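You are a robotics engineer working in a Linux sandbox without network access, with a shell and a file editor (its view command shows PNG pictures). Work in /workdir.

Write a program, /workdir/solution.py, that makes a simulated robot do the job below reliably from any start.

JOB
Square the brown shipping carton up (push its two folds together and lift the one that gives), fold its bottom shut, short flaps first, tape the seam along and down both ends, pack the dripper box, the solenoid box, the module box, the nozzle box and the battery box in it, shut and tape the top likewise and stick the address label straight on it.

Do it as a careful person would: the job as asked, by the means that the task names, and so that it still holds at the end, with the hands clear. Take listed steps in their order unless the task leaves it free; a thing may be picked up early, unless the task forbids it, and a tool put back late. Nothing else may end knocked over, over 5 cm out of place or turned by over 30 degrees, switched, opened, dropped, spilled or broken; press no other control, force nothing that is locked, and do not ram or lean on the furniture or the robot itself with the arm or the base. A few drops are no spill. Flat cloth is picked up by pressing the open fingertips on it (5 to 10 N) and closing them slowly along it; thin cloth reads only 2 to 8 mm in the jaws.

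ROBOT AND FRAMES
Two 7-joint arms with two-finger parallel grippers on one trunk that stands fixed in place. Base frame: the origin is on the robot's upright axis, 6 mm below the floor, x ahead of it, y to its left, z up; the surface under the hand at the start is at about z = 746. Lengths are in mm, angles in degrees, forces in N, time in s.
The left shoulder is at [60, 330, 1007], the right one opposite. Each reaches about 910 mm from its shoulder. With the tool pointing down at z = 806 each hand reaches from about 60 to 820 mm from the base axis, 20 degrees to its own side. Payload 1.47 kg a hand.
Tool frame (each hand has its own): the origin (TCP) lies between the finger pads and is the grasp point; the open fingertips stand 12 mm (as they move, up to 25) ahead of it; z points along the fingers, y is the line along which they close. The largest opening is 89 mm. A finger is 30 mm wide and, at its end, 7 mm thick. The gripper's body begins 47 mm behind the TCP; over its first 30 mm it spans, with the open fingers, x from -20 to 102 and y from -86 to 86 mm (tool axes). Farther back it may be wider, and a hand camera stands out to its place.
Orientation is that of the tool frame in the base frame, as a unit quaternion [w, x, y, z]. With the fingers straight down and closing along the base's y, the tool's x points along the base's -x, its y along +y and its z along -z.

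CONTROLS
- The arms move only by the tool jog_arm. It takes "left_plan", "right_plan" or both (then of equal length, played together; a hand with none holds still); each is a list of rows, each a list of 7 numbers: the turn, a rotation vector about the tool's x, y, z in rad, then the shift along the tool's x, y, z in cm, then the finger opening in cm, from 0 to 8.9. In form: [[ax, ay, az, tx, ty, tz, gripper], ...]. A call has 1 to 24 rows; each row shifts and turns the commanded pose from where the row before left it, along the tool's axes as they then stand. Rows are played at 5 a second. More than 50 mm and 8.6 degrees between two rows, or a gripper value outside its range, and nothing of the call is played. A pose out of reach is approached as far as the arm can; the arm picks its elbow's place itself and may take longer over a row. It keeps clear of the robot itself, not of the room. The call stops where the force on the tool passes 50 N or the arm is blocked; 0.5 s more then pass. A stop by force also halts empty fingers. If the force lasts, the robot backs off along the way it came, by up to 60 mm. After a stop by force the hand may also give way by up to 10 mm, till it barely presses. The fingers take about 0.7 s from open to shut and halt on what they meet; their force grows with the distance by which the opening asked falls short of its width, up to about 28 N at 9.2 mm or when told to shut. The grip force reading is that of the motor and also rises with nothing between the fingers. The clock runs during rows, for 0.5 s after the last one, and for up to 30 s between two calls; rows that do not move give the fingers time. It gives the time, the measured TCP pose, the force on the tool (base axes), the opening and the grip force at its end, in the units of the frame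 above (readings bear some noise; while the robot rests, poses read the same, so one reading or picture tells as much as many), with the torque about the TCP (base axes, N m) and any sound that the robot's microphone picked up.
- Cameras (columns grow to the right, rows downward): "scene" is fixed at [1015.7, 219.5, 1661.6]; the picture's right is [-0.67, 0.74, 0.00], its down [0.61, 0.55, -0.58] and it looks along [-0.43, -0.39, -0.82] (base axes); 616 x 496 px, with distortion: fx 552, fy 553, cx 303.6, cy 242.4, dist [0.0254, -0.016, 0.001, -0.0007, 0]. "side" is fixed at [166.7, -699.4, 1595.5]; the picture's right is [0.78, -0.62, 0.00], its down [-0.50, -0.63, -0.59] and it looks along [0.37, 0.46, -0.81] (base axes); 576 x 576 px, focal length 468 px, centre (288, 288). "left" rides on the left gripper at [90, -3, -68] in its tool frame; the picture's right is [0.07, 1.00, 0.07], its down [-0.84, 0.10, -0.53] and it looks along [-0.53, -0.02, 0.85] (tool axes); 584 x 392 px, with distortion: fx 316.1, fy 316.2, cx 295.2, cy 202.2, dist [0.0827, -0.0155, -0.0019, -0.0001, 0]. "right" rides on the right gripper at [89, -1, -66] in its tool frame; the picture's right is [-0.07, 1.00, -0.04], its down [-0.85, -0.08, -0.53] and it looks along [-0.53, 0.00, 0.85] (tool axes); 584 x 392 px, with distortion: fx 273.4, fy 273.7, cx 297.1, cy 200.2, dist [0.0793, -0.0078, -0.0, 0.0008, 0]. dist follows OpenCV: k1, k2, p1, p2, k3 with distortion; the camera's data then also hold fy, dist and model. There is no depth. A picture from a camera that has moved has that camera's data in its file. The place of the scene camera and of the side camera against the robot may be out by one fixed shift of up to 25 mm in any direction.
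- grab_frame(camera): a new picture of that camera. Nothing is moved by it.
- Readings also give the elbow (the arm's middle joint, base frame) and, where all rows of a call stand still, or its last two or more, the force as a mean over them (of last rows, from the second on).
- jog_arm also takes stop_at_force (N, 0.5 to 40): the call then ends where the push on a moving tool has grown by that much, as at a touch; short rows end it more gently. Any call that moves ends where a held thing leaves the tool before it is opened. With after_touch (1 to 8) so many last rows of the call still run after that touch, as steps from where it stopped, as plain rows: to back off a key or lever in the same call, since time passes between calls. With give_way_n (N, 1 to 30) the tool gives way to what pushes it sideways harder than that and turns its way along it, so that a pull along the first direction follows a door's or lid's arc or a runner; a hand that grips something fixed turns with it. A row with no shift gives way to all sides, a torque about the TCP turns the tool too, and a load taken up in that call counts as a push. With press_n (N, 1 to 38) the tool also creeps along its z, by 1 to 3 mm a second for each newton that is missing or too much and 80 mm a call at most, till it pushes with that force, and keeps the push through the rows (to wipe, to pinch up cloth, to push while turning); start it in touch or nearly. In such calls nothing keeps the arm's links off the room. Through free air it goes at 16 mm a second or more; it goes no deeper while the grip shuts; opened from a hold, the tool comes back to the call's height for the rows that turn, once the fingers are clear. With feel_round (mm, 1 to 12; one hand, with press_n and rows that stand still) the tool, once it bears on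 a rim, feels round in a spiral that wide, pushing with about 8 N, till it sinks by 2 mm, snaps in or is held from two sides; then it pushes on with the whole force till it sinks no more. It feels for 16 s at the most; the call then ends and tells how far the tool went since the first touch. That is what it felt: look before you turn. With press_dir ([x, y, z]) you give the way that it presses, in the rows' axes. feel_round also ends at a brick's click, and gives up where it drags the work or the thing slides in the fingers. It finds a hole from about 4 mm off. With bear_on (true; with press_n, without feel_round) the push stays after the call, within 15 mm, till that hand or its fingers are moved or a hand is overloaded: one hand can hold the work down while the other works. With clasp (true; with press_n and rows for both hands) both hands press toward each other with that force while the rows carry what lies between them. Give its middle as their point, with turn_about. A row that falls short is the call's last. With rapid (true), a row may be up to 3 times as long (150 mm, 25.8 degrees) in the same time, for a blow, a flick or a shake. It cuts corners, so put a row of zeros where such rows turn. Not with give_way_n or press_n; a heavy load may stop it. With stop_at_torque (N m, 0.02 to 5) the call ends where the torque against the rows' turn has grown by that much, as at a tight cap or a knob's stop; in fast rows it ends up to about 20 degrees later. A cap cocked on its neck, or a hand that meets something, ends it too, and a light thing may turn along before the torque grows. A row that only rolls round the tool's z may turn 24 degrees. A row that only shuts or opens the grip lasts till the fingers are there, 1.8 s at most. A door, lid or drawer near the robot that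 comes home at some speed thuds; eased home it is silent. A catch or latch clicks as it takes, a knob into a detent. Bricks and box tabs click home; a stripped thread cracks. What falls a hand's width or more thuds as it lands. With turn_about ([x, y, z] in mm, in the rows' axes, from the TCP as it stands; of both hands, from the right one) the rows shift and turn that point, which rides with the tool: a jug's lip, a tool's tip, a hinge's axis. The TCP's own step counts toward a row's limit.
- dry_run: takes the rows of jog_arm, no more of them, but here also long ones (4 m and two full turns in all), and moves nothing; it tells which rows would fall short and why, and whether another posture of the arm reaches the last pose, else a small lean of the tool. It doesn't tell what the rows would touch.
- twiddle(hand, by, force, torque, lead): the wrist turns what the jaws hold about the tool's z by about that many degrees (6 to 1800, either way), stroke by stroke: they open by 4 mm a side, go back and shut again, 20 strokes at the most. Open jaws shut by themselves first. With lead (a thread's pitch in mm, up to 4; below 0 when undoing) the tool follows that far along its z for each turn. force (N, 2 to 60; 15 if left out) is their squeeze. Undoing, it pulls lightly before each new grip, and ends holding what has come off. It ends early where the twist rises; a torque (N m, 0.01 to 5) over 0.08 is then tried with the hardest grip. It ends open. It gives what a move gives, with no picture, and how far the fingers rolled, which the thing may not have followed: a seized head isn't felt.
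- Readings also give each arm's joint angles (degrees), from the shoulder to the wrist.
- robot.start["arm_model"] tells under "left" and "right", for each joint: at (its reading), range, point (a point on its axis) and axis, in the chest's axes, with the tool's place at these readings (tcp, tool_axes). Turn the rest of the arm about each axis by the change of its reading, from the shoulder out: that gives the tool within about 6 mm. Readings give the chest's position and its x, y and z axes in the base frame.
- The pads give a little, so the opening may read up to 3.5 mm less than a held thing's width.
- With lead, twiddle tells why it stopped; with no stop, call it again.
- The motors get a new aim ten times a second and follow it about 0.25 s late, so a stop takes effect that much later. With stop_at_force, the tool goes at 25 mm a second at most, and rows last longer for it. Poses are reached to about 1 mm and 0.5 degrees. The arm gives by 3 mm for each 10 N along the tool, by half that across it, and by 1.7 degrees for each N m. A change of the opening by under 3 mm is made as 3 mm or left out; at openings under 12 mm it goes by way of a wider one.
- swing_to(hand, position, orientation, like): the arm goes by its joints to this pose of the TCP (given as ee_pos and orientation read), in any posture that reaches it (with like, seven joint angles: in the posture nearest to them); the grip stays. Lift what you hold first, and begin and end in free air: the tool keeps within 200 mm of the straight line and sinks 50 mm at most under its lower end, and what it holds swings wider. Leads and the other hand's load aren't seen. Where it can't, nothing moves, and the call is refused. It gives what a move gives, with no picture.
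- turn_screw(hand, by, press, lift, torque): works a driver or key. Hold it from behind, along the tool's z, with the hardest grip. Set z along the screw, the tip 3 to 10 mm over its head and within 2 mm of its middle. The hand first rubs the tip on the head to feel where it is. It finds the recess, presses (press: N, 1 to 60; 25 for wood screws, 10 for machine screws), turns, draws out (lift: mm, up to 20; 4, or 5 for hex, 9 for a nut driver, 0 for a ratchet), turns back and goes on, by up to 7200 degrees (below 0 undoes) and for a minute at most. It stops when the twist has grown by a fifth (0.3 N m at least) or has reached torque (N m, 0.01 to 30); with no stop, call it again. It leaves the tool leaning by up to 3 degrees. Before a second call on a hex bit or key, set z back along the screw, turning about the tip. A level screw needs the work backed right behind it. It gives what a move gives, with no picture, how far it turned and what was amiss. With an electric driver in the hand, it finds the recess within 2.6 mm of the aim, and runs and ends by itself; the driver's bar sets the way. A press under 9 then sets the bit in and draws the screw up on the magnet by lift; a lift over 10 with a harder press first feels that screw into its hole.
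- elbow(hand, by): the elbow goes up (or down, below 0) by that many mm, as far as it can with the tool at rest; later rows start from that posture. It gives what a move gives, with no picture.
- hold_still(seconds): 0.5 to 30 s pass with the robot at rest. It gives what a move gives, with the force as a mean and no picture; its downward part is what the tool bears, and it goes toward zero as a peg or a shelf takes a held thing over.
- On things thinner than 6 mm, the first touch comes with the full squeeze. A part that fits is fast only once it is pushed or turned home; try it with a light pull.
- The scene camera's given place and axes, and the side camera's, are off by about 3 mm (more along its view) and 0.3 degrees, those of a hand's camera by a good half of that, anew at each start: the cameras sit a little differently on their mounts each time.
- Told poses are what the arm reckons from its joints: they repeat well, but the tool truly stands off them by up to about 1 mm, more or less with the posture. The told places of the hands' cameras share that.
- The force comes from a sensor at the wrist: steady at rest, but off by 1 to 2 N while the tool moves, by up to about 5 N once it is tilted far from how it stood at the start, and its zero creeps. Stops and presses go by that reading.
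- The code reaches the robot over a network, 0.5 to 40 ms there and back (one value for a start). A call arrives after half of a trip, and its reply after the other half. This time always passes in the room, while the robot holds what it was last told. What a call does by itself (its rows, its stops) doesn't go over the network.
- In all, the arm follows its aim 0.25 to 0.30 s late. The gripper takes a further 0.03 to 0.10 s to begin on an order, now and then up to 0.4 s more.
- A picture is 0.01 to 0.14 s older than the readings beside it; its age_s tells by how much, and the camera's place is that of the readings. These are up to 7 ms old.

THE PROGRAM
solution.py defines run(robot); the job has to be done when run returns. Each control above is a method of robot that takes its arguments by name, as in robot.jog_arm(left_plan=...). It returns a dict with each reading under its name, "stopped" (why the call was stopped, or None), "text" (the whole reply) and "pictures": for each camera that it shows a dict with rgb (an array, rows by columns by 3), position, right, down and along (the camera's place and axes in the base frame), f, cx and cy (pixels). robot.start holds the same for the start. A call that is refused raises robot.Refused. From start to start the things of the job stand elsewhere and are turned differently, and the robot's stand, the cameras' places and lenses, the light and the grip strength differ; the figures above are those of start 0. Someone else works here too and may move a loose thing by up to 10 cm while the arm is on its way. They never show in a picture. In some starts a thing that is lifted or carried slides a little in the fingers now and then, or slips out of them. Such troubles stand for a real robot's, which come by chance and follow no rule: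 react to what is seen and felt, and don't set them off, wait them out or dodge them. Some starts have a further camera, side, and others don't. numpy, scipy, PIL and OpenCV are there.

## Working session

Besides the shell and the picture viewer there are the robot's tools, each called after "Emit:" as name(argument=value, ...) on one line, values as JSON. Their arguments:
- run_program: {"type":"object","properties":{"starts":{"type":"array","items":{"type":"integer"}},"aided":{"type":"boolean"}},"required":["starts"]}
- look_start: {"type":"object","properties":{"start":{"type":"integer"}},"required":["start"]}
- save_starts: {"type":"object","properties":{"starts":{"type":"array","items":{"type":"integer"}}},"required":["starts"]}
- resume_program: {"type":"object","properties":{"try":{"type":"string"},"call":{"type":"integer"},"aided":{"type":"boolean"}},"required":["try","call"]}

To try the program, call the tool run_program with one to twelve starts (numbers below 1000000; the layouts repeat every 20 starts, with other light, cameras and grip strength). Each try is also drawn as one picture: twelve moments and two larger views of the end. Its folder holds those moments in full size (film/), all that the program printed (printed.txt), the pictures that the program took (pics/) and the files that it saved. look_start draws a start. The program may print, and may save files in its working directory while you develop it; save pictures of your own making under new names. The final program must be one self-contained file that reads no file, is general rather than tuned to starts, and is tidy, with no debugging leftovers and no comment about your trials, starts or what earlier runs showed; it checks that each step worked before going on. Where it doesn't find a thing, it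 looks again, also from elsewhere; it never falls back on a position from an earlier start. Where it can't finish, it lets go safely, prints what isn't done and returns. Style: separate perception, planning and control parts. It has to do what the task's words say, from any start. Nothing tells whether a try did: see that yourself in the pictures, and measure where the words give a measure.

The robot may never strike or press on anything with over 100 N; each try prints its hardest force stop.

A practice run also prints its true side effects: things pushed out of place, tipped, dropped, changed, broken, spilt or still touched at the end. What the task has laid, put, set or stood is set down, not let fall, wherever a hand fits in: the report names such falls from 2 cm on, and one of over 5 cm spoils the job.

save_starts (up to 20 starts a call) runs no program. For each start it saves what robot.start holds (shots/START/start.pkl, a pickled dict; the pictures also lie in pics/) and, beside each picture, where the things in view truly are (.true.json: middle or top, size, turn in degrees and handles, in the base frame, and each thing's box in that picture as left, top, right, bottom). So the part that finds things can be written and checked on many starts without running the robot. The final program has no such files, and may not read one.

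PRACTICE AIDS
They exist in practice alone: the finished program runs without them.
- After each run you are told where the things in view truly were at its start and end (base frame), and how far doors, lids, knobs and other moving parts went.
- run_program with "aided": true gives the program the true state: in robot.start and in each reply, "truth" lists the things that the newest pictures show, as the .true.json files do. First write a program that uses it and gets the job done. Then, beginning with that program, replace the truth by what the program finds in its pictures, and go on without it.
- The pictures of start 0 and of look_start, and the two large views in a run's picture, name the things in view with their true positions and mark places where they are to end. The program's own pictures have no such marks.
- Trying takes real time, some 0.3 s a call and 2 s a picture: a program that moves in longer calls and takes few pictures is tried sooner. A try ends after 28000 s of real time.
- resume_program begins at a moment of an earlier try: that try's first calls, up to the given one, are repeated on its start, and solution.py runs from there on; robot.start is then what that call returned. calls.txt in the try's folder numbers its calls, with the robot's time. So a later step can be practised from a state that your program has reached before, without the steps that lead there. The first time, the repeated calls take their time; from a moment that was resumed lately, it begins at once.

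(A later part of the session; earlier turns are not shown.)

```bash
cd /workdir && cat parts/45_scene.py parts/50_control.py
```

```text
NEAR_CARTON = ("carton", "bench")
NEAR_LABEL = ("label", "feeder", "bench")
NEAR_THINGS = (*NEAR_CARTON, "gun", "feeder", "label", *BOX_SIZES)
FLIPS = [{LEFT: left, RIGHT: right} for left in (1, -1) for right in (1, -1)]


def least(margins):
    """The least of some margins; they are worked out only as long as none rules the matter out."""
    result = np.inf
    for margin in margins:
        result = min(result, margin)
        if result <= 0:
            break
    return result


def first_good(rated, enough=16):
    """Of some pairs of a margin and a choice, the first with enough margin, or else the one with the most."""
    best = 0, None
    for pair in rated:
        best = max(best, pair, key=score_of)
        if best[0] >= enough:
            break
    return best


def chosen(rated, wanted, enough=14):
    margin, choice = first_good(rated, enough)
    if margin <= 0:
        raise Failed(f"there is no {wanted}")
    return choice


class Scene:
    """What is known about the things on the bench, and the choices of places and grips that follow from it."""

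    def __init__(self, planner):
        self.planner, self.obstacles = planner, planner.obstacles
        self.level = self.bench = self.carton = None
        self.packed = {}

    def things(self, *left_out):
        """The blocks of what stands on and around the bench."""
        return [part for name, block in self.obstacles.items() if name not in ("bench", "mast", *left_out)
                for part in (gun_blocks(block) if name == "gun" else [block])]

    def carton_bulk(self, carton, shut=False):
        height = carton.centre[2] - self.level
        width, top = (STANDING, SIDE + 2) if abs(height - LYING) < 10 else (SIDE + 4, LID if shut else STANDING)
        return spanning((-END - 4, END + 4), (-width, width), (-height, top), carton.centre, carton.R)

    def note_carton(self, carton, shut=False):
        self.carton, self.obstacles["carton"] = carton, self.carton_bulk(carton, shut)

    def in_carton(self, box):
        return self.obstacles["carton"].distance(box.centre) < -5

    def margin(self, stages):
        """How safely both hands could play some stages. Fingers may pass the small things closely."""
        paths = whole(stages)
        gap = 3 * (hand_gap(paths[LEFT] + paths[RIGHT], self.things("carton")) - 1)
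        return least(itertools.chain([gap], (self.planner.margin(hand, paths[hand], NEAR_THINGS) for hand in paths)))

    def safest(self, variants):
        return first_good((self.margin(stages), stages) for stages in variants)

    # ---- the carton ----

    def squaring(self, flat):
        """The margin for squaring the carton where it lies, with the stages and the tube that comes of them."""
        goals, offsets = list(itertools.islice(self.work_places(STANDING), 2)), fold_offsets(flat, self.things("carton"))

        def rated():
            for slide in (130, 80):
                tube = carton_at(flat.at(slide + 30 + END - flat.half[0], 0, 0), self.level + LYING, flat.yaw)
                if abs(wrap(flat.yaw + 85)) < 42 and room_at(tube.centre, self.bench, [flat])[1] > 105:
                    margin, stages = self.safest(squaring_stages(flat, slide, flips, offsets) for flips in FLIPS)
                    if margin > 0:
                        yield min(margin, first_good(self.tipping(tube, goal, 90) for goal in goals)[0]), (stages, tube)

        return first_good(rated(), 10)

    def dragging(self, flat):
        """Stages that slide the flat carton to where it can be squared, or at least turn it toward that, and the place."""
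        points = np.vstack([thing.points(15) for thing in self.things("carton", "wall", "back")])
        points = points[points[:, 2] < self.level + 30]
        wanted, off = np.minimum(flat.distance(points) - 4, 2), wrap(flat.yaw + 85)

        def flat_at(place):
            return placed(place, flat.centre[2], place[2] - 85, FLAT_HALF)

        def suits(place):
            return (room_at(flat_at(place).centre, self.bench, [flat])[1] > 125
                    and all((carton.distance(points) > wanted).all() for carton in dragged(flat, flat_at(place))[:0:-1]))

        def rated():
            shifts = np.arange(-120, 121, 20)
            places = itertools.product(flat.centre[0] + shifts, flat.centre[1] + shifts, off + np.arange(-70, 71, 10))
            for goal in map(flat_at, spread_out(places, vec(490, -150, 0), vec(45, 45, 18), suits, 24)):
                margin = self.squaring(goal)[0] if abs(off) < 105 else 14
                if margin > 0:
                    ease, stages = self.safest(dragging_stages(flat, goal, flips) for flips in FLIPS)
                    yield min(margin, ease), (stages, goal)

        return chosen(rated(), "room to square the carton")

    def tipping(self, start, goal, turn):
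        return self.safest(tipping_variants(start, goal, self.level, turn))

    def taping(self, carton):
        """The margin that holding and taping leave the arms at a place of the carton, and the right arm's bulk."""
        gone = dict.fromkeys(BOX_SIZES if carton.centre[2] - self.level < LYING else ())
        planner = self.planner.supposing({RIGHT: gun_balls(gun_as_held())}, gun=None, carton=carton, **gone)
        return planner.pairing(Flaps(carton).left_path(), TapeRun(carton, gun_as_held()).path(),
                               planner.arms[RIGHT].rest, (*NEAR_CARTON, LEFT, RIGHT))

    def work_places(self, height):
        """Free places for the erect carton, from the one that suits two arms best on."""
        things, ring = self.things("carton"), Block(np.zeros(3), np.eye(3), vec(END + 12, STANDING, 0)).points(25)

        def suits(place):
            carton = carton_at(place, self.level + 20, place[2])
            return (room_at(carton.corners(), self.bench, things[:1])[1].min() > 15
                    and room_at(carton.centre + ring @ carton.R.T, self.bench, things)[0].min() > 12)

        places = itertools.product(range(390, 631, 15), range(-360, 1, 15), range(-100, -54, 5))
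        return (carton_at(place, self.level + height, place[2])
                for place in spread_out(places, vec(480, -165, -80), vec(45, 45, 9), suits, 40))

    def standing_place(self):
        """Where to stand the tube, so that both arms can shut and tape its bottom."""
        def margins(carton):
            yield self.tipping(self.carton, carton, 90)[0]
            yield self.taping(carton)[0]

        return chosen(((least(margins(carton)), carton) for carton in self.work_places(STANDING)), "place to work on the carton")

    def turning(self):
        """Where to lay the carton and then to set it upright for all the rest of the job, and which way to tip it."""
        def margins(lying, upright, turn):
            yield self.tipping(lying, upright, turn)[0]
            yield self.tipping(self.carton, lying, turn)[0]
            later = self.planner.supposing(carton=upright, **dict.fromkeys(BOX_SIZES))
            shaft = [Packing(upright, {}).overhead(Pose(upright.at(-30, 0, 0), leaning(upright.R[:, 0], 0), 50))]
            shaft += [shaft[0]._replace(p=upright.at(-30, across, -20)) for across in (0, 35, -35)]
            yield first_good((later.margin(hand, shaft, NEAR_CARTON), hand) for hand in OTHER)[0]
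            yield first_good((later.margin(LEFT, [grasp], NEAR_LABEL), grasp) for grasp in label_grasps(self.obstacles["label"]))[0]
            yield self.taping(upright)[0]

        plans = ((carton_at(upright.centre, self.level + LYING, upright.yaw), upright, turn)
                 for upright in self.work_places(UPRIGHT) for turn in (-90, 90))
        return chosen(((least(margins(*plan)), plan) for plan in plans), "room to turn the carton over")

    # ---- the boxes ----

    def packing_grips(self, name, box):
        """Margins, each with a hand and its grip, for taking a box from where it lies into the carton."""
        packing = Packing(self.carton, self.packed)
        grasps = box_grasps(box, self.things(name), (25, 12, 0) if name == "dripper" else (0, 5))
        for hand, grasp in itertools.product(OTHER, grasps):
            pose = packing.setting_pose(name, box.relative_to(grasp), 2 * box.half[1] + 7)
            paths = (from_above(grasp), [packing.overhead(pose), pose])
            yield least(self.planner.margin(hand, path, NEAR_THINGS) for path in paths), (hand, grasp)

    def relay(self, name, box):
        """A hand, its grip and its last pose, to move an awkward box to where it can be taken for packing."""
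        grips = [(hand, grasp) for grasp in box_grasps(box, self.things(name), (0, 25, 45, 60), crosswise=True) for hand in OTHER
                 if self.planner.margin(hand, from_above(grasp), NEAR_THINGS) > 4]
        spots = free_spots(self.bench, self.things(name), self.carton.at(-250, -40, 0), 62)

        def rated():
            for spot in spread_out(spots, spots[0], 80, lambda _: True, 8) if grips and len(spots) else ():
                for turn in (0, 45, -45, 90, -90):
                    goal = placed(spot, box.centre[2], box.yaw + turn, box.half)
                    if first_good(self.packing_grips(name, goal), 10)[0] >= 10:
                        for hand, grasp in grips:
                            pose = box.relative_to(grasp).carrier(goal.centre, goal.R, grasp.g)
                            if hand_gap([pose], self.things(name)) > 5:
                                yield self.planner.margin(hand, from_above(pose), NEAR_THINGS), (hand, grasp, pose)

        return chosen(rated(), f"way to get hold of the {name} box", 8)

# ======================================================================================
# CONTROL
# ======================================================================================

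class NoWay(Failed):
    """An arm cannot get to where it is wanted."""


Load = namedtuple("Load", "name source grasp")
Load.__doc__ = "A thing in a hand: its block as it lay, and the pose and width with which it was gripped."


class Hands:
    """Moves the two hands by poses in the base frame and keeps their readings."""

    def __init__(self, robot):
        self.robot = robot
        self.reading = robot.start
        self.planner = MotionPlanner(robot.start)
        self.aim = {hand: opened(self.pose(hand), WIDE) for hand in OTHER}
        self.loads = {}

    def call(self, control, **arguments):
        reply = getattr(self.robot, control)(**arguments)
        if "left_ee_pos" in reply:
            self.reading = reply
        return reply

    def pose(self, hand):
        w, x, y, z = self.reading[hand + "_orientation"]
        return Pose(vec(*self.reading[hand + "_ee_pos"]), Rotation.from_quat([x, y, z, w]).as_matrix(), self.width(hand))

    def width(self, hand):
        return float(self.reading[hand + "_width"])

    def force(self, hand):
        return vec(*self.reading[hand + "_wrist_force"])

    def torque(self, hand):
        return vec(*self.reading[hand + "_torque"])

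    def joints(self, hand):
        return vec(*self.reading[hand + "_joint angles"])

    def bulk(self, hand, path=None):
        """The room that an arm takes up now, or will take up on a path."""
        q = self.joints(hand)[None]
        if path is None:
            return self.planner.bulk(hand, q, self.width(hand))
        return self.planner.bulk(hand, self.planner.arms[hand].follow(q, self.planner.rows(path))[0][0], path[-1].g)

    def view(self, picture):
        """A picture, with the parts marked that show the robot itself."""
        view = View(picture)
        for hand in OTHER:
            pose, (centres, radii, _) = self.pose(hand), self.bulk(hand)
            view.cover(block.carried_by(pose) for block in hand_blocks(pose.g))
            view.cover(Block(centres[0, i], view.axes.T, vec(1, 1, 0.5) * radii[i]) for i in range(len(Arm.ARM_RADII)))
        return view

    def look(self, camera):
        return self.view(self.call("grab_frame", camera=camera)["pictures"][camera])

    def wait(self, seconds):
        self.call("hold_still", seconds=float(seconds))

    def resync(self, hand):
        self.aim[hand] = opened(self.pose(hand), self.aim[hand].g)

    @staticmethod
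    def row(start, goal):
        twist = Rotation.from_matrix(start.R.T @ goal.R).as_rotvec()
        return [*twist.tolist(), *(start.R.T @ (goal.p - start.p) / 10).tolist(), float(goal.g) / 10]

    def load(self, hand, name, balls):
        """Note that a hand has gripped one of the obstacles; balls in the tool's frame cover it from now on."""
        self.loads[hand] = Load(name, self.planner.obstacles.pop(name), opened(self.aim[hand], self.width(hand)))
        self.planner.loads[hand] = balls

    def unload(self, hand):
        """Note that what a hand held now lies under it."""
        name, source, grasp = self.loads.pop(hand)
        now = source.relative_to(grasp).carried_by(self.pose(hand))
        self.planner.obstacles[name] = Block(at_height(now.centre, source.centre[2]), rot(Z, now.yaw - source.yaw) @ source.R, source.half)
        self.planner.loads[hand] = None

    def check(self, trouble):
        """Raise what has gone wrong in a move. Fingers that only pressed on a thing may report it lost, which is harmless."""
        lost = "left the tool" in trouble
        for hand, load in list(self.loads.items()):
            if lost and f"({OTHER[hand]} hand)" not in trouble or self.width(hand) < load.grasp.g - 3:
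                self.unload(hand)
                raise Failed(f"the {load.name} has slipped out of the fingers")
        if trouble and not lost:
            raise Failed(trouble)

    def move(self, paths, step=40.0, touch=None):
        """Play paths, given by hand, at `step` mm a row. With `touch`, stop at that force and tell so."""
        paths = {hand: [path] if isinstance(path, Pose) else path for hand, path in paths.items()}
        rows = densify(self.aim, paths, step, 8)
        options = {} if touch is None else {"stop_at_force": float(touch)}
        count = len(next(iter(rows.values())))
        size = math.ceil(count / math.ceil(count / 24))
        for first in range(0, count, size):
            part = {hand: [self.aim[hand]] + rows[hand][first:first + size] for hand in paths}
            plans = {hand + "_plan": list(map(self.row, poses, poses[1:])) for hand, poses in part.items()}
            reply = self.call("jog_arm", **plans, **options)
            self.aim.update({hand: poses[-1] for hand, poses in part.items()})
            trouble = reply["stopped"] or next((key for key in reply if "out of reach" in key or "leant on" in key), "")
            aims = dict(self.aim)
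            for hand in OTHER if trouble else ():
                self.resync(hand)
            if touch and ("as much as was asked" in trouble or "force on the tool" in trouble):
                return True
            self.check(trouble)
            if trouble:
                played = first + int(re.search(r"row (\d+)", trouble)[1]) - 1
                return self.move({**aims, **{hand: rows[hand][played:] for hand in paths}}, step, touch)
        return False

    def play(self, *stages):
        """Play stages one after the other, and tell whether a touch ended them."""
        return any(self.move(stage.paths, step=stage.step, touch=stage.touch) for stage in stages)

    def bear(self, hand, direction, force, unloaded, travel):
        """Creep till a hand pushes with a force. Unlike a stop at a touch, this keeps the other hand's push."""
        gone = 0.0
        for _ in range(16):
            missing = force - (unloaded - self.force(hand)) @ direction
            if abs(missing) < 0.2 * force:
                return
            step = 3.0 if missing > 0.85 * force else float(np.clip(missing / 1.8, -4, 4))
            gone += step
            if gone > travel:
                break
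            self.shift(hand, direction * step)
        raise Failed(f"the {hand} hand finds nothing firm to press on")

    def shift(self, hand, by, **options):
        return self.move({hand: shifted(self.aim[hand], by)}, **options)

    def grip(self, hand, opening):
        self.move({hand: [opened(self.aim[hand], opening)] * 2})
        return self.width(hand)

    def grip_gently(self, hand, width):
        """Close on a thing of about this width with some 12 N; tells whether it is there."""
        asked = width - 2
        while self.grip(hand, asked) > width - 9:
            if self.width(hand) - asked > 4:
                return self.width(hand) < width + 7
            asked = self.width(hand) - 5.5
        return False

    def settle(self, hand, pose):
        """In free air, take out what the hand stands off a pose."""
        actual = self.pose(hand)
        if norm(actual.p - pose.p) > 1.3 or angle_between(actual.R, pose.R) > 0.6 or self.aim[hand].g != pose.g:
            self.resync(hand)
            self.move({hand: pose})

    def swing(self, hand, goal):
        """Go to a posture by the joints, in stretches short enough to be foreseen; tells whether it got there."""
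        start = self.joints(hand)
        places, turns = self.planner.arms[hand].forward(np.linspace(start, goal, 9))[:2]
        sag, short = np.linspace(places[0], places[-1], 9) - places, np.abs(goal - start).max() < 12
        if short or np.linalg.norm(sag, axis=1).max() < 120 and sag[:, 2].max() < 35:
            x, y, z, w = Rotation.from_matrix(turns[-1]).as_quat().tolist()
            with contextlib.suppress(self.robot.Refused):
                reply = self.call("swing_to", hand=hand, position=places[-1].tolist(), orientation=[w, x, y, z], like=goal.tolist())
                self.resync(hand)
                self.check(reply["stopped"] or "")
                if not reply["stopped"]:
                    return np.abs(self.joints(hand) - goal).max() < 15
        return not short and self.swing(hand, (start + goal) / 2) and self.swing(hand, goal)

    def approach(self, hand, paths, touched=(), beside=None):
        """Bring a hand through free air to the start of one of some paths, in a posture that suits all of it.

        `beside` is where the other arm will be meanwhile, if not where it is. Returns the path's index.
        """
        planner, other = self.planner, self.bulk(OTHER[hand])
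        beside = beside or other
        for index, path in enumerate(paths):
            way = planner.straight_way(hand, self.joints(hand), self.aim[hand], path, other, beside, touched)
            if way:
                self.move({hand: way}, step=45)
                self.settle(hand, path[0])
                return index
        for index, path in enumerate(paths):
            for trail in planner.best_trails(hand, path, self.joints(hand), beside, touched)[0][:4]:
                way = planner.joint_way(hand, self.joints(hand), trail[0], self.width(hand), other)
                if way and all(self.swing(hand, posture) for posture in way):
                    self.settle(hand, path[0])
                    return index
        raise NoWay(f"the {hand} arm finds no clear way")

    def park(self, hand):
        """Take a hand out of the other's way, up and to its own side."""
        side = 1 if hand == LEFT else -1
        here = self.aim[hand]
        turns = sorted((frame(X * lean - Z, heading(yaw)) for lean in (0, 0.5) for yaw in range(0, 360, 45)),
                       key=lambda R: angle_between(R, here.R))
        height = self.planner.arms[hand].shoulder[2] + 90
        self.approach(hand, [[Pose(vec(410, side * y, height), R, here.g)] for y in (450, 300) for R in turns[:6]])

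    def reach(self, hand, paths, touched=()):
        """Like `approach`, but the other hand is idle and makes way if it has to."""
        try:
            return self.approach(hand, paths, touched)
        except NoWay:
            self.park(OTHER[hand])
            return self.approach(hand, paths, touched)

    def withdraw(self, hand, height):
        """Raise a hand straight up to a height, or as far as it gets."""
        self.resync(hand)
        with contextlib.suppress(Failed):
            self.shift(hand, Z * max(height - self.aim[hand].p[2], 1), step=20)

    def approach_both(self, paths, touched=()):
        """Bring both hands to the starts of paths that they are to play together."""
        touched = (*touched, LEFT, RIGHT)
        for first, clear_away in ((LEFT, False), (RIGHT, False), (LEFT, True), (RIGHT, True)):
            second = OTHER[first]
            expected = self.planner.expected_bulk(second, paths[second], self.joints(second), touched)
            if expected is None:
                break
            try:
                if clear_away:
                    self.park(second)
                self.approach(first, [paths[first]], touched, expected)
                self.approach(second, [paths[second]], touched, self.bulk(first, paths[first]))
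                return
            except NoWay:
                continue
        raise NoWay("the arms find no clear way")
```

```bash
cd /workdir && cat parts/60_job.py parts/70_run.py
```

```text
# ======================================================================================
# THE JOB
# ======================================================================================

class Job:
    """The steps of the job. Each looks first, acts, and checks what came of it."""

    def __init__(self, hands):
        self.hands, self.scene = hands, Scene(hands.planner)
        self.lookout = Lookout(hands, self.scene)
        self.unloaded, self.gun_home = {}, None

    def steps(self):
        return [("survey the bench", self.lookout.survey), ("square the carton", self.square),
                ("stand the carton up", self.stand_up), ("fold the bottom shut", partial(self.fold, 120, 3)),
                ("tape the bottom", self.tape), ("turn the carton over", self.turn_over),
                *[(f"pack the {name} box", partial(self.pack, name)) for name in BOX_SIZES],
                ("fold the top shut", partial(self.fold, 104, 9)), ("tape the top", self.tape),
                ("stick the label on", self.stick_label)]

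    def clear_hands(self, hands=(LEFT, RIGHT)):
        for hand in hands:
            self.hands.withdraw(hand, self.scene.level + 270)

    def insist(self, action, mend=None, hands=(LEFT, RIGHT), tries=3):
        """Do something; if it fails, take the hands clear, mend what has to be mended, and begin it anew."""
        for _ in range(tries - 1):
            try:
                return action()
            except Failed as trouble:
                print(f"trying again: {trouble}")
                self.clear_hands(hands)
                if mend:
                    mend()
        return action()

    def set_down(self, hand, pose, touch=3):
        """Lower a held thing to a pose, till it stands, and let go of it."""
        hands = self.hands
        below = opened(shifted(pose, -Z * 14), hands.aim[hand].g)
        if not hands.move({hand: below}, step=10, touch=touch) or hands.pose(hand).p[2] > pose.p[2] + 20:
            raise Failed(f"the {hands.loads[hand].name} does not come to stand where it should")
        hands.unload(hand)
        hands.grip(hand, pose.g)

    def put_on_bench(self, hand, pose, touch=3):
        hands = self.hands
        holding = opened(pose, hands.aim[hand].g)
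        hands.reach(hand, [from_above(holding)], NEAR_THINGS)
        hands.move({hand: shifted(holding, Z * 50)}, step=20)
        self.set_down(hand, pose, touch)
        hands.shift(hand, Z * 110)

    def put_back(self, hand, load):
        self.put_on_bench(hand, opened(load.grasp, max(load.grasp.g + 10, 56)), 7)

    def let_go(self):
        """Put back whatever is still held, and take the hands clear."""
        self.clear_hands()
        for hand, load in list(self.hands.loads.items()):
            with contextlib.suppress(Failed):
                self.put_back(hand, load)

    def press_along(self, paths, force, travel, step):
        """Bear down at the start of paths, given by hand, and keep that depth along them."""
        hands = self.hands
        for hand in paths:
            hands.bear(hand, -Z, force, self.unloaded[hand], travel)
        hands.move({hand: [shifted(pose, hands.aim[hand].p - path[0].p) for pose in path[1:]]
                    for hand, path in paths.items()}, step=step)

    def tare(self, *hands):
        self.unloaded.update({hand: self.hands.force(hand) for hand in hands})

    def check_clasp(self, carton):
        if min((self.hands.force(hand) - self.unloaded[hand]) @ carton.R[:, 0] * OUTWARD[hand] for hand in OTHER) < 3.5:
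            raise Failed("the hands have no hold of the carton")

    # ---- erecting and turning the carton ----

    def drag(self, flat):
        (reach, slide, leave), goal = self.scene.dragging(flat)
        self.hands.approach_both(whole([reach, slide, leave]), NEAR_THINGS)
        self.hands.play(reach)
        self.tare(LEFT, RIGHT)
        self.press_along(slide.paths, 8, 20, slide.step)
        self.hands.play(leave)
        self.scene.obstacles["carton"] = goal
        self.hands.park(LEFT)

    def open_up(self):
        hands, scene = self.hands, self.scene
        for drags_left in (3, 2, 1, 0):
            flat = self.lookout.flat_carton()
            margin, plan = scene.squaring(flat)
            if margin > 2 * drags_left:
                break
            if not drags_left:
                raise Failed("the carton does not come to lie where it can be squared")
            self.drag(flat)
        stages, tube = plan
        hands.approach_both(whole(stages), NEAR_THINGS)
        if hands.play(*stages[:2]):
            raise Failed("a finger has met something beside the fold")
        self.tare(LEFT, RIGHT)
        hands.play(stages[2])
        self.check_clasp(flat)
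        hands.play(*stages[3:-1])
        hands.wait(14)
        hands.play(stages[-1])
        scene.note_carton(tube)
        if abs(self.lookout.carton(LEFT, "tube")[1]) > 14:
            raise Failed("the carton does not stay square")

    def square(self):
        self.insist(self.open_up)

    def tip(self, goal, turn):
        hands, start = self.hands, self.scene.carton
        stages = chosen([self.scene.tipping(start, goal, turn)], "room to clasp the carton")
        reach, squeeze, carry, land, release, leave = stages
        hands.approach_both(whole(stages), NEAR_THINGS)
        if hands.play(reach):
            raise Failed("a hand has met something beside the carton")
        self.tare(LEFT, RIGHT)
        hands.play(squeeze)
        self.check_clasp(start)
        hands.play(carry, land)
        hands.move({hand: shifted(hands.aim[hand], goal.R[:, 0] * OUTWARD[hand] * 6) for hand in OTHER}, step=3)
        hands.play(release, leave)
        self.scene.note_carton(goal)

    def tip_from(self, state, goal, turn):
        self.insist(partial(self.tip, goal, turn), partial(self.lookout.carton, LEFT, state))

    def stand_up(self):
        self.tip_from("tube", self.scene.standing_place(), 90)
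        self.lookout.carton(RIGHT, "open")

    def turn_over(self):
        lying, upright, turn = self.scene.turning()
        self.tip_from("taped", lying, turn)
        self.insist(partial(self.tip, upright, turn))
        self.hands.park(RIGHT)
        self.lookout.carton(LEFT, "open")

    # ---- shutting and taping ----

    def lead_flaps(self, paths, upright=True):
        """From above, lead flaps along paths, given by hand; bear down on the edges of those that stand upright."""
        hands = self.hands
        self.tare(*paths)
        hands.move({hand: path[1] for hand, path in paths.items()}, step=8)
        if upright:
            self.press_along({hand: path[1:6] for hand, path in paths.items()}, 12, 7, 9)
        hands.move({hand: path[6 if upright else 2:] for hand, path in paths.items()}, step=9)

    def fold_short(self, crease_angle, crease_time):
        hands, flaps = self.hands, Flaps(self.scene.carton)
        paths = {hand: flaps.short(hand, crease_angle) for hand in OTHER}
        hands.approach_both(paths, NEAR_CARTON)
        self.lead_flaps(paths)
        hands.wait(crease_time)
        hands.move({hand: flaps.off_short(hand, crease_angle) for hand in OTHER})

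    def fold_long(self, upright=True):
        """Fold the long flaps over the short ones. The left hand is left holding them."""
        hands, flaps, touched = self.hands, Flaps(self.scene.carton), (*NEAR_CARTON, LEFT, RIGHT)
        hands.approach(LEFT, [flaps.left_path()], touched, self.scene.taping(flaps.carton)[1])
        over, high, low, down = (flaps.across_short(above) for above in (135, 60, 15, -7))
        hands.approach(RIGHT, [[over, down, over] + flaps.near()], touched, hands.bulk(LEFT, flaps.far()))
        if upright:
            hands.move({RIGHT: shifted(down, Z * 65)})
            hands.move({RIGHT: down}, step=10)
        self.lead_flaps({LEFT: flaps.far()[:-3]}, upright)
        if upright:
            hands.move({RIGHT: [low, high, over]}, step=25)
        hands.move({LEFT: flaps.far()[-3:]}, step=9)
        hands.bear(LEFT, -Z, 12, self.unloaded[LEFT], 12)

        hands.move({RIGHT: flaps.near()[0]})
        self.lead_flaps({RIGHT: flaps.near()}, upright)
        hands.bear(RIGHT, -Z, 10, self.unloaded[RIGHT], 8)
        hands.move({LEFT: flaps.to_seam()}, step=15)
        hands.bear(LEFT, -Z, 13, self.unloaded[LEFT], 12)
        hands.shift(RIGHT, Z * 70 + flaps.u * 40)
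        self.scene.note_carton(flaps.carton, shut=True)
        self.lookout.carton(RIGHT, "shut")

    def fold(self, crease_angle, crease_time):
        self.insist(partial(self.fold_short, crease_angle, crease_time), partial(self.lookout.carton, RIGHT, "open"))
        self.fold_long()

    def take_gun(self):
        hands = self.hands
        gun = self.lookout.gun()
        grasps = gun_grasps(gun)
        grasp = grasps[hands.approach(RIGHT, [from_above(pose) for pose in grasps], ("gun", "bench"))]
        if hands.move({RIGHT: grasp}, step=10, touch=8):
            raise Failed("the fingers have come down on the tape gun")
        if not hub_lies_at(hands.look(RIGHT), gun):
            raise Failed("the tape gun has been moved")
        if not 12 < hands.grip(RIGHT, 0) < 32:
            hands.grip(RIGHT, grasp.g)
            raise Failed("the fingers have missed the tape gun")
        hands.load(RIGHT, "gun", gun_balls(gun_as_held()))
        self.gun_home = self.gun_home or hands.loads[RIGHT]
        hands.shift(RIGHT, Z * 12, step=3)
        hands.shift(RIGHT, Z * 100, step=25)

    def present_gun(self):
        """Bring the gun to the start of its run, and return that run for the gun as it sits in the fingers."""
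        hands, carton, held = self.hands, self.scene.carton, gun_as_held()
        if RIGHT not in hands.loads:
            self.take_gun()
        hands.approach(RIGHT, [TapeRun(carton, held).path()], (*NEAR_CARTON, LEFT), hands.bulk(LEFT, [Flaps(carton).on_corner(0)]))
        gun = fit_held_gun(hands.look(RIGHT), held.carried_by(hands.pose(RIGHT)))
        return TapeRun(carton, gun.relative_to(hands.pose(RIGHT)) if gun else held)

    def return_gun(self):
        if self.gun_home:
            if RIGHT not in self.hands.loads:
                self.take_gun()
            self.put_back(RIGHT, self.gun_home)
            self.gun_home = None

    def lay_tape(self):
        hands, flaps = self.hands, Flaps(self.scene.carton)
        way = self.insist(self.present_gun, hands=[RIGHT], tries=4)
        hands.bear(LEFT, -Z, 20, self.unloaded[LEFT], 16)

        hands.move({RIGHT: way.lead_in()}, step=25)
        self.tare(RIGHT)
        hands.bear(RIGHT, way.ahead, 6.5, self.unloaded[RIGHT], 25)
        hands.move({RIGHT: way.climb(way.place(hands.aim[RIGHT])[0])}, step=6)
        hands.bear(RIGHT, -Z, 7, self.unloaded[RIGHT], 10)
        top = way.place(hands.aim[RIGHT])[1]
        hands.move({RIGHT: way.first_half(top)}, step=8)

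        hands.move({LEFT: flaps.to_corner()}, step=18)
        hands.bear(LEFT, -Z, 20, self.unloaded[LEFT], 18)
        hands.move({RIGHT: way.second_half(top)}, step=7)
        hands.bear(RIGHT, -way.ahead, 6.5, hands.force(RIGHT), 22)
        hands.move({RIGHT: way.descent(way.place(hands.aim[RIGHT])[0])}, step=6)
        hands.move({RIGHT: way.cut()}, step=20)
        hands.move({LEFT: flaps.on_corner(90)})

        self.insist(self.return_gun)
        if not self.lookout.tape_holds():
            raise Failed("the tape does not lie along the seam and down both ends")

    def hold_shut_again(self):
        self.insist(self.return_gun)
        self.fold_long(upright=False)

    def tape(self):
        self.insist(self.lay_tape, self.hold_shut_again)

    # ---- packing ----

    def lift_box(self, name, hand, grasp):
        hands, box = self.hands, self.scene.obstacles[name]
        hands.reach(hand, [from_above(grasp)], NEAR_THINGS)
        hands.move({hand: shifted(grasp, Z * 50)})
        if hands.move({hand: grasp}, step=10, touch=6):
            raise Failed(f"the fingers have come down on something at the {name} box")
        seen = self.lookout.box_in(name, hands.look(hand))
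        if seen and norm(seen.centre - box.centre) > 12:
            raise Failed(f"the {name} box has been moved")
        held = box.relative_to(grasp)
        if not hands.grip_gently(hand, 2 * np.abs(held.R[1]) @ held.half):
            hands.grip(hand, grasp.g)
            raise Failed(f"the fingers have missed the {name} box")
        hands.load(hand, name, np.array([[*held.at(side * held.half[0] / 2, 0, 0), 34] for side in (-1, 1)]))
        hands.shift(hand, Z * 10, step=5)
        hands.shift(hand, Z * 100, step=30)

    def take_box(self, name):
        """Lift a box with a grip that suits packing; one that lies awkwardly is first moved to a better place."""
        scene = self.scene
        box = self.lookout.box(name)
        if first_good(scene.packing_grips(name, box), 10)[0] < 3:
            hand, grasp, pose = scene.relay(name, box)
            self.lift_box(name, hand, grasp)
            self.put_on_bench(hand, pose)
            box = self.lookout.box(name)
        self.lift_box(name, *chosen(scene.packing_grips(name, box), f"way to take the {name} box", 10))

    def bring_in(self, name):
        """Set a box into the carton, unless it has slipped into it."""
        hands, scene = self.hands, self.scene
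        if hands.loads:
            self.lookout.carton(next(iter(hands.loads)), "open")
        elif not scene.in_carton(scene.obstacles[name]):
            self.take_box(name)
        for hand, (_, box, grasp) in list(hands.loads.items()):
            packing = Packing(scene.carton, scene.packed)
            pose = packing.setting_pose(name, box.relative_to(grasp), grasp.g + 7)
            hands.reach(hand, [[opened(step, hands.aim[hand].g) for step in (packing.overhead(pose), pose)]], NEAR_CARTON)
            self.set_down(hand, pose)
            hands.shift(hand, Z * 42, step=20)
            hands.move({hand: packing.overhead(hands.aim[hand])})

    def pack(self, name):
        hands, scene = self.hands, self.scene
        self.insist(partial(self.bring_in, name), tries=5)
        del scene.obstacles[name]
        hand = min(OTHER, key=lambda hand: norm(hands.pose(hand).p - scene.carton.centre))
        for pushes_left in (3, 2, 1, 0):
            box = self.lookout.packed(hand, name)
            if not box:
                raise Failed(f"the {name} box is not to be seen in the carton")
            push = Packing(scene.carton, scene.packed).pushing_path(name, box)
            if not push or not pushes_left:
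                break
            hand = chosen(((hands.planner.margin(pusher, push, NEAR_CARTON), pusher) for pusher in (hand, OTHER[hand])),
                          f"way to push the {name} box into place", 5)
            hands.reach(hand, [push], NEAR_CARTON)
            hands.move({hand: push[1]}, step=30)
            blocked = hands.move({hand: push[2]}, step=10, touch=5)
            hands.move({hand: push[1] if blocked else push[3:-1]}, step=10)
            hands.move({hand: push[0 if blocked else -1]})
        scene.packed[name] = box

    # ---- labelling ----

    def take_label(self):
        hands, label = self.hands, self.lookout.label()
        back = -label.R[:, 0]
        paths = [from_above(shifted(grasp, back * 45), 60) + [grasp] for grasp in (opened(pose, 30) for pose in label_grasps(label))]
        _, before, grasp = paths[hands.reach(LEFT, paths, NEAR_LABEL)]
        hands.move({LEFT: before})
        if hands.move({LEFT: grasp}, step=10, touch=6):
            hands.move({LEFT: before})
            raise Failed("the fingers have met the label feeder")
        hands.grip(LEFT, 0)
        hands.load(LEFT, "label", np.array([(x, 0, z, 32) for x in (-25, 25) for z in (45, 95)]))
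        hands.shift(LEFT, (back + Z) * 30, step=4)
        hands.shift(LEFT, back * 20 + Z * 90, step=15)
        if share([hands.look(LEFT)], "white", Block(label.at(10, 0, 0), label.R, vec(30, 40, 0)).points(8)) > 0.4:
            hands.unload(LEFT)
            raise Failed("the label has stayed on the feeder")

    def press_label(self, way, along, across=0):
        self.hands.move({RIGHT: [shifted(self.hands.aim[RIGHT], Z * 12), way.pressing(along, across, 12), way.pressing(along, across)]}, step=15)
        self.hands.bear(RIGHT, -Z, 9, self.unloaded[RIGHT], 12)

    def stick_label(self):
        hands, scene = self.hands, self.scene
        self.insist(self.take_label, [LEFT])
        ways = [Labelling(scene.carton, side, flip) for side in (-1, 1) for flip in (1, -1)]
        way = ways[hands.reach(LEFT, [way.laying() + way.leaving() for way in ways], NEAR_CARTON)]
        hands.approach(RIGHT, [[way.pressing(120, 0, 70), way.pressing(38), way.pressing(-38)]],
                       (*NEAR_CARTON, LEFT), hands.bulk(LEFT, way.laying()))
        self.tare(RIGHT)
        hands.move({LEFT: way.laying()}, step=8)
        self.press_label(way, 38)
        self.press_label(way, 10)
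        hands.unload(LEFT)
        hands.move({LEFT: way.leaving()}, step=8)
        for along, across in ((-38, 0), (-38, 30), (0, 30), (38, 30), (38, -30), (0, -30), (-38, -30)):
            self.press_label(way, along, across)
        hands.shift(RIGHT, Z * 90)
        if not label_lies_at(self.lookout.picture(RIGHT, way.place.centre, 280), way.place):
            raise Failed("the label does not lie straight on the carton")



def run(robot):
    job = Job(Hands(robot))
    steps = job.steps()
    for index, (_, step) in enumerate(steps):
        try:
            step()
        except (Failed, robot.Refused) as trouble:
            job.let_go()
            print(f"gave up: {trouble}")
            print("not done: " + "; ".join(name for name, _ in steps[index:]))
            return
    job.clear_hands()
    print("the carton is packed, taped and labelled")
```

```bash
cd /workdir && cat parts/55_lookout.py parts_dev/dev.py parts_dev/main.py
```

```text
BENCH_UNDER_SHOULDERS = 267     # a first guess, good to some cm; the height is then felt
WALL_GAP = 58                   # from the bench's left end to the wall
SURVEY_SPOTS = ((RIGHT, 510, -530), (RIGHT, 480, -180), (LEFT, 470, 190))
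FURTHER_SPOTS = ((LEFT, 370, 170), (LEFT, 640, 100), (RIGHT, 640, -350), (RIGHT, 400, -620), (LEFT, 480, 320))


class Lookout:
    """Takes the hands' cameras to the things, and keeps the scene up to date."""

    def __init__(self, hands, scene):
        self.hands, self.scene = hands, scene

    def picture(self, hand, target, reach, slant=0.0, bias=np.zeros(3)):
        """A picture of a point from above, slanting away from the shoulder at least as much as asked."""
        away = unit(at_height(target - self.hands.planner.arms[hand].shoulder, 0))
        self.hands.approach(hand, [[pose] for more in (0, 0.25, 0.6)
                                   for pose in viewing_poses(target, reach, away * (slant + more) + bias - Z, self.hands.aim[hand])])
        return self.hands.look(hand)

    def pictures(self, hand, target, reach, slant=0.0, bias=np.zeros(3)):
        """One picture of a point, then further ones from elsewhere for as long as they are wanted."""
        for farther, aside in ((0, 0 * X), (60, 0.3 * Y), (60, -0.3 * Y), (130, 0.25 * X)):
            with contextlib.suppress(NoWay):
                yield self.picture(hand, target, reach + farther, slant, bias + aside)

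    def overviews(self, spots):
        for hand, x, y in spots:
            with contextlib.suppress(NoWay):
                yield self.picture(hand, vec(x, y, self.scene.level), 470, bias=X * (x - 390) / 650)

    # ---- the whole bench ----

    def note_all(self, views):
        """Find all things in some views; returns the names of those that are not to be seen."""
        scene, level = self.scene, self.scene.level
        bench = scene.bench = find_bench(views, level)
        label, gun = find_label(views, bench), find_gun(views, level)
        found = {"carton": find_flat_carton(views, level), "gun": gun, "leaflet": find_leaflet(views, bench),
                 "label": label, "feeder": label and feeder_under(label),
                 **{name: find_box(views, name, level, [gun] if gun else []) for name in BOX_SIZES}}
        scene.obstacles.update({name: block for name, block in found.items() if block},
                               bench=bench._replace(half=bench.half + (10, 300, 0)),
                               back=spanning((bench.half[0], 3000), (-3000, 3000), (0, 3000), bench.centre, bench.R))
        return [name for name, block in found.items() if not block]

    def feel_level(self, views):
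        """The height of the bench, by a touch on a bare spot of it."""
        hands = self.hands
        for spot in free_spots(self.scene.bench, self.scene.things(), vec(500, -100, 0), 45)[:120:4]:
            hand, patch = LEFT if spot[1] > 0 else RIGHT, Block(spot, np.eye(3), vec(30, 30, 0)).points(6)
            if norm(spot - hands.planner.arms[hand].shoulder) > 720 or share(views, "wood", patch) < 0.97:
                continue
            poses = [tip_pose(spot, R) for R in upright_turns(hands.aim[hand])]
            try:
                pose = poses[hands.approach(hand, [from_above(pose, 120) for pose in poses], ("bench",))]
            except NoWay:
                continue
            hands.move({hand: shifted(pose, Z * 35)})
            touched = hands.move({hand: shifted(pose, -Z * 35)}, step=2, touch=3)
            level = hands.pose(hand).p[2] - tip_reach(0)
            hands.shift(hand, Z * 120)
            if touched:
                return level
        raise Failed("the height of the bench cannot be felt")

    def survey(self):
        hands, scene = self.hands, self.scene
        level = scene.level = hands.planner.arms[LEFT].shoulder[2] - BENCH_UNDER_SHOULDERS
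        views = [hands.look(hand) for hand in OTHER]
        end = bench_edge(views, level, np.arange(56, 125.), np.arange(250, 1000, 4.))
        scene.obstacles.update(wall=spanning((end.distance + WALL_GAP, 3000), (-3000, 3000), (0, 3000), R=rot(Z, end.yaw)),
                               bench=spanning((0, 3000), (-3000, 3000), (0, level + 110)),
                               back=spanning((620, 3000), (-3000, 3000), (0, level + 300)))
        views += self.overviews(SURVEY_SPOTS)
        self.note_all(views)
        scene.level = self.feel_level(views)
        further = self.overviews(FURTHER_SPOTS)
        while (missing := self.note_all(views)) and (view := next(further, None)):
            views.append(view)
        if set(missing) - {"leaflet"}:
            raise Failed("not to be seen: " + ", ".join(missing))

    # ---- single things ----

    def locate(self, name, find, free_hands, reach=320):
        """Look closely at a thing where it was last seen; if it is gone, look around for it."""
        def close_look(target):
            hand = min(free_hands, key=lambda hand: norm(target - self.hands.planner.arms[hand].shoulder) + 150 * OUTWARD[hand])
            return next(filter(None, map(find, self.pictures(hand, target, reach))), None)

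        target = self.scene.obstacles[name].centre
        spots = [spot for spot in SURVEY_SPOTS[::-1] + FURTHER_SPOTS if spot[0] in free_hands]
        thing = close_look(target) or next(filter(None, map(find, self.overviews(spots))), None)
        if not thing:
            raise Failed(f"the {name} is not to be seen")
        if norm(thing.centre - target) > 70:
            thing = close_look(thing.centre) or thing
        self.scene.obstacles[name] = thing
        return thing

    def flat_carton(self):
        return self.locate("carton", lambda view: find_flat_carton([view], self.scene.level), [RIGHT], 430)

    def gun(self):
        return self.locate("gun", lambda view: find_gun([view], self.scene.level), [RIGHT], 340)

    def label(self):
        label = self.locate("label", lambda view: find_label([view], self.scene.bench), [LEFT], 280)
        self.scene.obstacles["feeder"] = feeder_under(label)
        return label

    def box_in(self, name, view):
        view.cover([self.scene.obstacles["carton"]])
        return find_box([view], name, self.scene.level, [self.scene.obstacles["gun"]])

    def box(self, name):
        return self.locate(name, partial(self.box_in, name), list(OTHER))

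    def carton(self, hand, state):
        """Find the erect carton anew; returns the picture and the angle by which the walls are askew."""
        scene, bulk = self.scene, self.scene.obstacles["carton"]
        if state == "tube":
            views = self.pictures(hand, bulk.at(-40, 0, bulk.half[2]), 340, bias=bulk.R[:, 0] * 0.65)
        else:
            views = self.pictures(hand, bulk.at(0, 0, bulk.half[2]), 300, 0.22)
        for view in views:
            if found := fit_carton(view, state, scene.carton):
                scene.note_carton(found[0], state in ("shut", "taped"))
                return view, found[1]
        raise Failed(f"the carton is not to be seen as it should be now ({state})")

    def packed(self, hand, name):
        """Look into the carton for a box; returns it, or None."""
        scene = self.scene
        view = self.carton(hand, "open")[0]
        foot = scene.carton.at(*Packing(scene.carton, scene.packed).target(name, np.zeros(3)))[2]
        box = find_box([view], name, foot, [scene.obstacles["gun"]])
        return box if box and scene.in_carton(box) else None

    def tape_holds(self):
        """Whether the flaps stay shut, with tape along the seam and down both ends."""
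        view = self.carton(LEFT, "taped")[0]
        carton = self.scene.carton
        u, n = carton.R[:, 0], carton.R[:, 1]
        checks = [shows_tape(view, (carton.at(-100, 0, LID), carton.at(100, 0, LID)), n)]
        for hand, side in OUTWARD.items():
            tab = carton.at(side * END, 0, LID - 20), carton.at(side * END, 0, LID - 36)
            with contextlib.suppress(NoWay):
                checks.append(shows_tape(self.picture(hand, tab[0], 260, bias=-side * u * 0.7), tab, n))
        return all(checks)

import pickle, glob, time, os, sys, traceback
np.set_printoptions(precision=1, suppress=True, linewidth=200)
_Hands = Hands; MOCK = 'mock' in sys.argv[0]
def _short(n): return n.replace('brown shipping carton ', '').replace('brown shipping ', '')
def _enc(o):
    if isinstance(o, tuple) and hasattr(o, '_fields'): return ('__nt', type(o).__name__, [_enc(x) for x in o])
    if isinstance(o, dict): return {k: _enc(v) for k, v in o.items()}
    if isinstance(o, list): return [_enc(v) for v in o]
    if isinstance(o, tuple): return tuple(_enc(v) for v in o)
    if type(o).__name__ in globals() and hasattr(o, '__dict__') and not isinstance(o, type): return ('__ob', type(o).__name__, _enc(o.__dict__))
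    return o
def _dec(o):
    if isinstance(o, tuple) and len(o) == 3 and isinstance(o[0], str) and o[0] == '__nt': return globals()[o[1]](*[_dec(x) for x in o[2]])
    if isinstance(o, tuple) and len(o) == 3 and isinstance(o[0], str) and o[0] == '__ob':
        x = object.__new__(globals()[o[1]]); x.__dict__.update(_dec(o[2])); return x
    if isinstance(o, dict): return {k: _dec(v) for k, v in o.items()}
    if isinstance(o, list): return [_dec(v) for v in o]
    if isinstance(o, tuple): return tuple(_dec(v) for v in o)
    return o
def _who():
    f = sys._getframe(2); last = ''
    while f and type(f.f_locals.get('self', f.f_locals.get('s'))).__name__ not in ('Job', 'Lookout'): last = f.f_code.co_name; f = f.f_back
    return f'{f.f_code.co_name}.{last}' if f else last
class Hands(_Hands):
    verbose = False
    def __init__(s, robot):
        s.T = {}; s.n = 0; s.S = {}; s.seen = []; s.t0 = time.time(); s.robot = robot; s.reading = robot.start; s.job = None; s.jobstate = None
        s.trace = open('trace.txt', 'w'); s.stf = open('st2.pkl', 'wb')
        if robot.start.get('clock', 1) == 0 and 'arm_model' in robot.start:
            _Hands.__init__(s, robot); s.start0 = {k: robot.start[k] for k in ('arm_model', 'chest position')}
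        else:
            name, n = RESUME; rec = None
            while rec is None:
                f = open(f'/workdir/runs/{name}/st2.pkl', 'rb'); parent = pickle.load(f)
                try:
                    while True:
                        x = pickle.load(f)
                        if x[0] == n: rec = x[1]
                except EOFError: pass
                if rec is None: name = parent[0]
            s.n = n; s.aim, s.T, s.S, s.start0, ob, lo, s.reading, s.jobstate = _dec(rec)
            s.planner = MotionPlanner(s.start0); s.planner.obstacles = ob; s.planner.loads = lo
        pickle.dump(RESUME, s.stf)
        s.note(robot.start)
    def save(s):
        js = None if s.job is None else [{k: v for k, v in o.__dict__.items() if k not in ('hands', 'planner', 'obstacles', 'scene', 'lookout')} for o in (s.job, s.job.scene)]
        pickle.dump((s.n, _enc((s.aim, s.T, s.S, s.start0, s.planner.obstacles, s.planner.loads, {k: v for k, v in s.reading.items() if k not in ('pictures', 'truth', 'text', 'arm_model')}, js))), s.stf); s.stf.flush()
    def note(s, r):
        for t in r.get('truth', []): s.T[_short(t['name'])] = t
        s.seen = [_short(t['name']) for t in r.get('truth', [])]
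    def call(s, control, **a):
        s.save()
        try: r = _Hands.call(s, control, **a)
        except s.robot.Refused as e:
            s.n += 1; print(f'#{s.n} REFUSED', control, str(e)[:200]); raise
        s.n += 1; s.note(r)
        if control == 'grab_frame':
            tag = [f.name for f in traceback.extract_stack() if f.filename.endswith('solution.py')]
            if not MOCK: pickle.dump((r['pictures'][a['camera']], _enc({h: s.pose(h) for h in OTHER}), r.get('truth'), np.packbits(s.view(r['pictures'][a['camera']]).free > .5), tag), open(f"p{s.n:04d}_{a['camera']}.pkl", 'wb'))
            print(f'#{s.n} pic', a['camera'], file=s.trace, flush=True)
        elif 'left_ee_pos' in r:
            extra = {k: v for k, v in r.items() if not (k.startswith(('left_', 'right_', 'chest', 'stopped in')) or 'joints allow' in k or 'so far' in k or k in ('text', 'clock', 'truth', 'pictures', 'arm_model')) and v is not None}
            if 'as much as was asked' in str(extra.get('stopped')): extra['stopped'] = 'touch'
            hs = [h for h in OTHER if h + '_plan' in a or a.get('hand') == h]
            print(f"#{s.n} t{r['clock']:.0f} {control[:5]} {_who()}", s.state(hs), extra or '', file=s.trace, flush=True)
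            if extra and extra != {'stopped': 'touch'} and set(str(extra.get('heard', 'x')).split(', ')) != {'rip'} and control != 'hold_still' and not all('mean' in k for k in extra): print(f'#{s.n}', str(extra)[:250])
            if control == 'swing_to':
                e = np.abs(s.joints(a['hand']) - a['like']).max()
                if e > 4: print(f'#{s.n} swing posture off by {e:.0f}')
        return r
    def state(s, hs):
        return ' '.join(f"| {h[0]} {s.pose(h).p} F{s.force(h)} w{s.width(h)}" for h in hs)
    def say(s, tag, *hs): print(f'#{s.n} {tag}', s.state(hs))
    def ct(s, tag='', only=''):
        c = s.T.get('carton', {})
        print(f'#{s.n} {tag}  carton', c.get('centre'), c.get('yaw'), c.get('tilt'), ' '.join(f"{''.join(w[0] for w in n.split())}={s.T[n]['now']:.0f}" for n in sorted(s.seen) if 'now' in s.T[n] and (abs(s.T[n]['now']) > 1.5) and n not in ('back wall',)))
    def cframe(s):
        s.look('scene'); s.look('side')
        l, r, f = [vec(*s.T[n]['centre']) for n in ('left wall', 'right wall', 'carton')]
        c = (l + r) / 2; u = unit(r - l); n = unit(c - f - u * ((c - f) @ u)); s.ct()
        return c, u, n
def run(robot):
    b = Hands(robot)
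    try: main(b)
    except Exception: print('EXC', ' > '.join(f'{f.name}:{f.lineno}' for f in traceback.extract_tb(sys.exc_info()[2])[2:]), repr(sys.exc_info()[1])[:300])
    b.save(); print(f'#{b.n} end, real {time.time() - b.t0:.0f}s cpu {time.process_time():.0f}s')
def handgap(b):
    (c,r),(d,s)=b.bulk(LEFT),b.bulk(RIGHT)
    return round((np.linalg.norm(c[0][:,None]-d[0],axis=-1)-r[:,None]-s).min())
def why(P,hand,path,touched=(),other=None,top=2):
    arm=P.arms[hand]; st=arm.postures(path[0],np.zeros(7)); rows=P.rows(path)
    if not len(st): print('why: first pose unreachable',path[0].p); return
    sc,tr=P.rate(hand,st,rows,other,touched)
    for i in np.argsort(-sc)[:top]:
        q=tr[i]; c,r=arm.balls(q,rows[-1].g,P.loads[hand]); o={}
        for n,bl in P.obstacles.items():
            k=10 if n in touched else None; g=bl.distance(c[:,:k])-r[:k]
            if g.min()<15: o[n]=(round(g.min()),)+tuple(int(x) for x in np.unravel_index(g.argmin(),g.shape))
        if other is not None:
            g=np.linalg.norm(c[:,:,None,None]-other[0],axis=-1)-r[:,None,None]-other[1]
            if OTHER[hand] in touched: g[:,10:,:,10:]=999
            o['other']=(round(g.min()),)+tuple(int(x) for x in np.unravel_index(g.argmin(),g.shape))
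        sl=np.minimum(q-arm.limits[:,0],arm.limits[:,1]-q); err=np.linalg.norm(arm.forward(q)[0]-[x.p for x in rows],axis=1)
        print('why',hand,round(sc[i]),q[0].round(),'self',round(arm.self_clearance(c,r).min()),o,'slack',round(sl.min()),'J',sl.min(0).argmin()+1,'jump',round(np.abs(np.diff(q,axis=0)).max(initial=0)),'bend',round(q[:,3].min()),'lost',int((err>3).argmax()),'/',len(rows))
_ap=_Hands.approach
def _approach(s,hand,paths,touched=(),beside=None):
    try: return _ap(s,hand,paths,touched,beside)
    except NoWay as e:
        print(f'#{s.n} NOWAY',hand,sys._getframe(1).f_code.co_name,sys._getframe(2).f_code.co_name,len(paths),'now',s.joints(hand).round(),s.planner.clearance(hand,s.joints(hand),s.width(hand),s.bulk(OTHER[hand])).round())
        if paths: why(s.planner,hand,paths[0],touched,beside or s.bulk(OTHER[hand]),1)
        raise
Hands.approach=_approach
_ab=_Hands.approach_both
def _approach_both(s,paths,touched=()):
    try: return _ab(s,paths,touched)
    except NoWay:
        for h in paths: why(s.planner,h,paths[h],touched,None,1)
        raise
Hands.approach_both=_approach_both
def start_job(b):
    j = Job(b); j.done = []
    if b.jobstate: j.__dict__.update(b.jobstate[0]); j.scene.__dict__.update(b.jobstate[1])
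    b.job = j; return j
def main(b):
    j = start_job(b)
    for name, step in j.steps():
        if name in j.done: continue
        try: step()
        except Failed:
            print('EXC', ' > '.join(f'{f.name}:{f.lineno}' for f in traceback.extract_tb(sys.exc_info()[2])[1:]), repr(sys.exc_info()[1])[:300], f'#{b.n}')
            if not MOCK: j.let_go()
            return
        j.done.append(name); print(f"== #{b.n} cpu{time.process_time():.0f} {name}" if MOCK else f"#{b.n} {name.replace(' the', '')[:10]};", end='\n' if MOCK else ' ')
        if UNTIL and UNTIL in name: return
    j.clear_hands()
_chosen = chosen
def chosen(rated, wanted, enough=14):
    t = time.process_time(); m, c = first_good(rated, enough); bl = [x for x in ([c] if isinstance(c, Block) else c or []) if isinstance(x, Block)]
    if m < enough or bl or 'hold' in wanted: print('  chose', wanted[:14], round(m), bl and (bl[-1].centre[:2].round().tolist(), round(bl[-1].yaw)), f'{time.process_time() - t:.0f}s')
    return _chosen([(m, c)], wanted)
_fc = fit_carton
def fit_carton(view, state, guess):
    r = _fc(view, state, guess); d = r and ((r[0].centre - guess.centre) @ guess.R)[:2]
    if not r or min(fit_carton.q) < .75 or norm(d) > 4 or abs(r[1]) > 2: print('  fit', state, np.round(fit_carton.q, 2).tolist(), d, r and np.array([r[0].yaw - guess.yaw, r[1]]))
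    return r
_fg = fit_held_gun
def fit_held_gun(view, gun):
    r = _fg(view, gun); print('  held', r and (r.at(*GUN_ROLLER) - gun.at(*GUN_ROLLER)) @ gun.R); return r
_bi = Lookout.box_in
def _box_in(s, name, view):
    r = _bi(s, name, view); d = r and norm(r.centre - s.scene.obstacles[name].centre)
    if sys._getframe(1).f_code.co_name == 'lift_box' and (not r or d > 4): print('  close', name, d and round(d))
    return r
Lookout.box_in = _box_in
```

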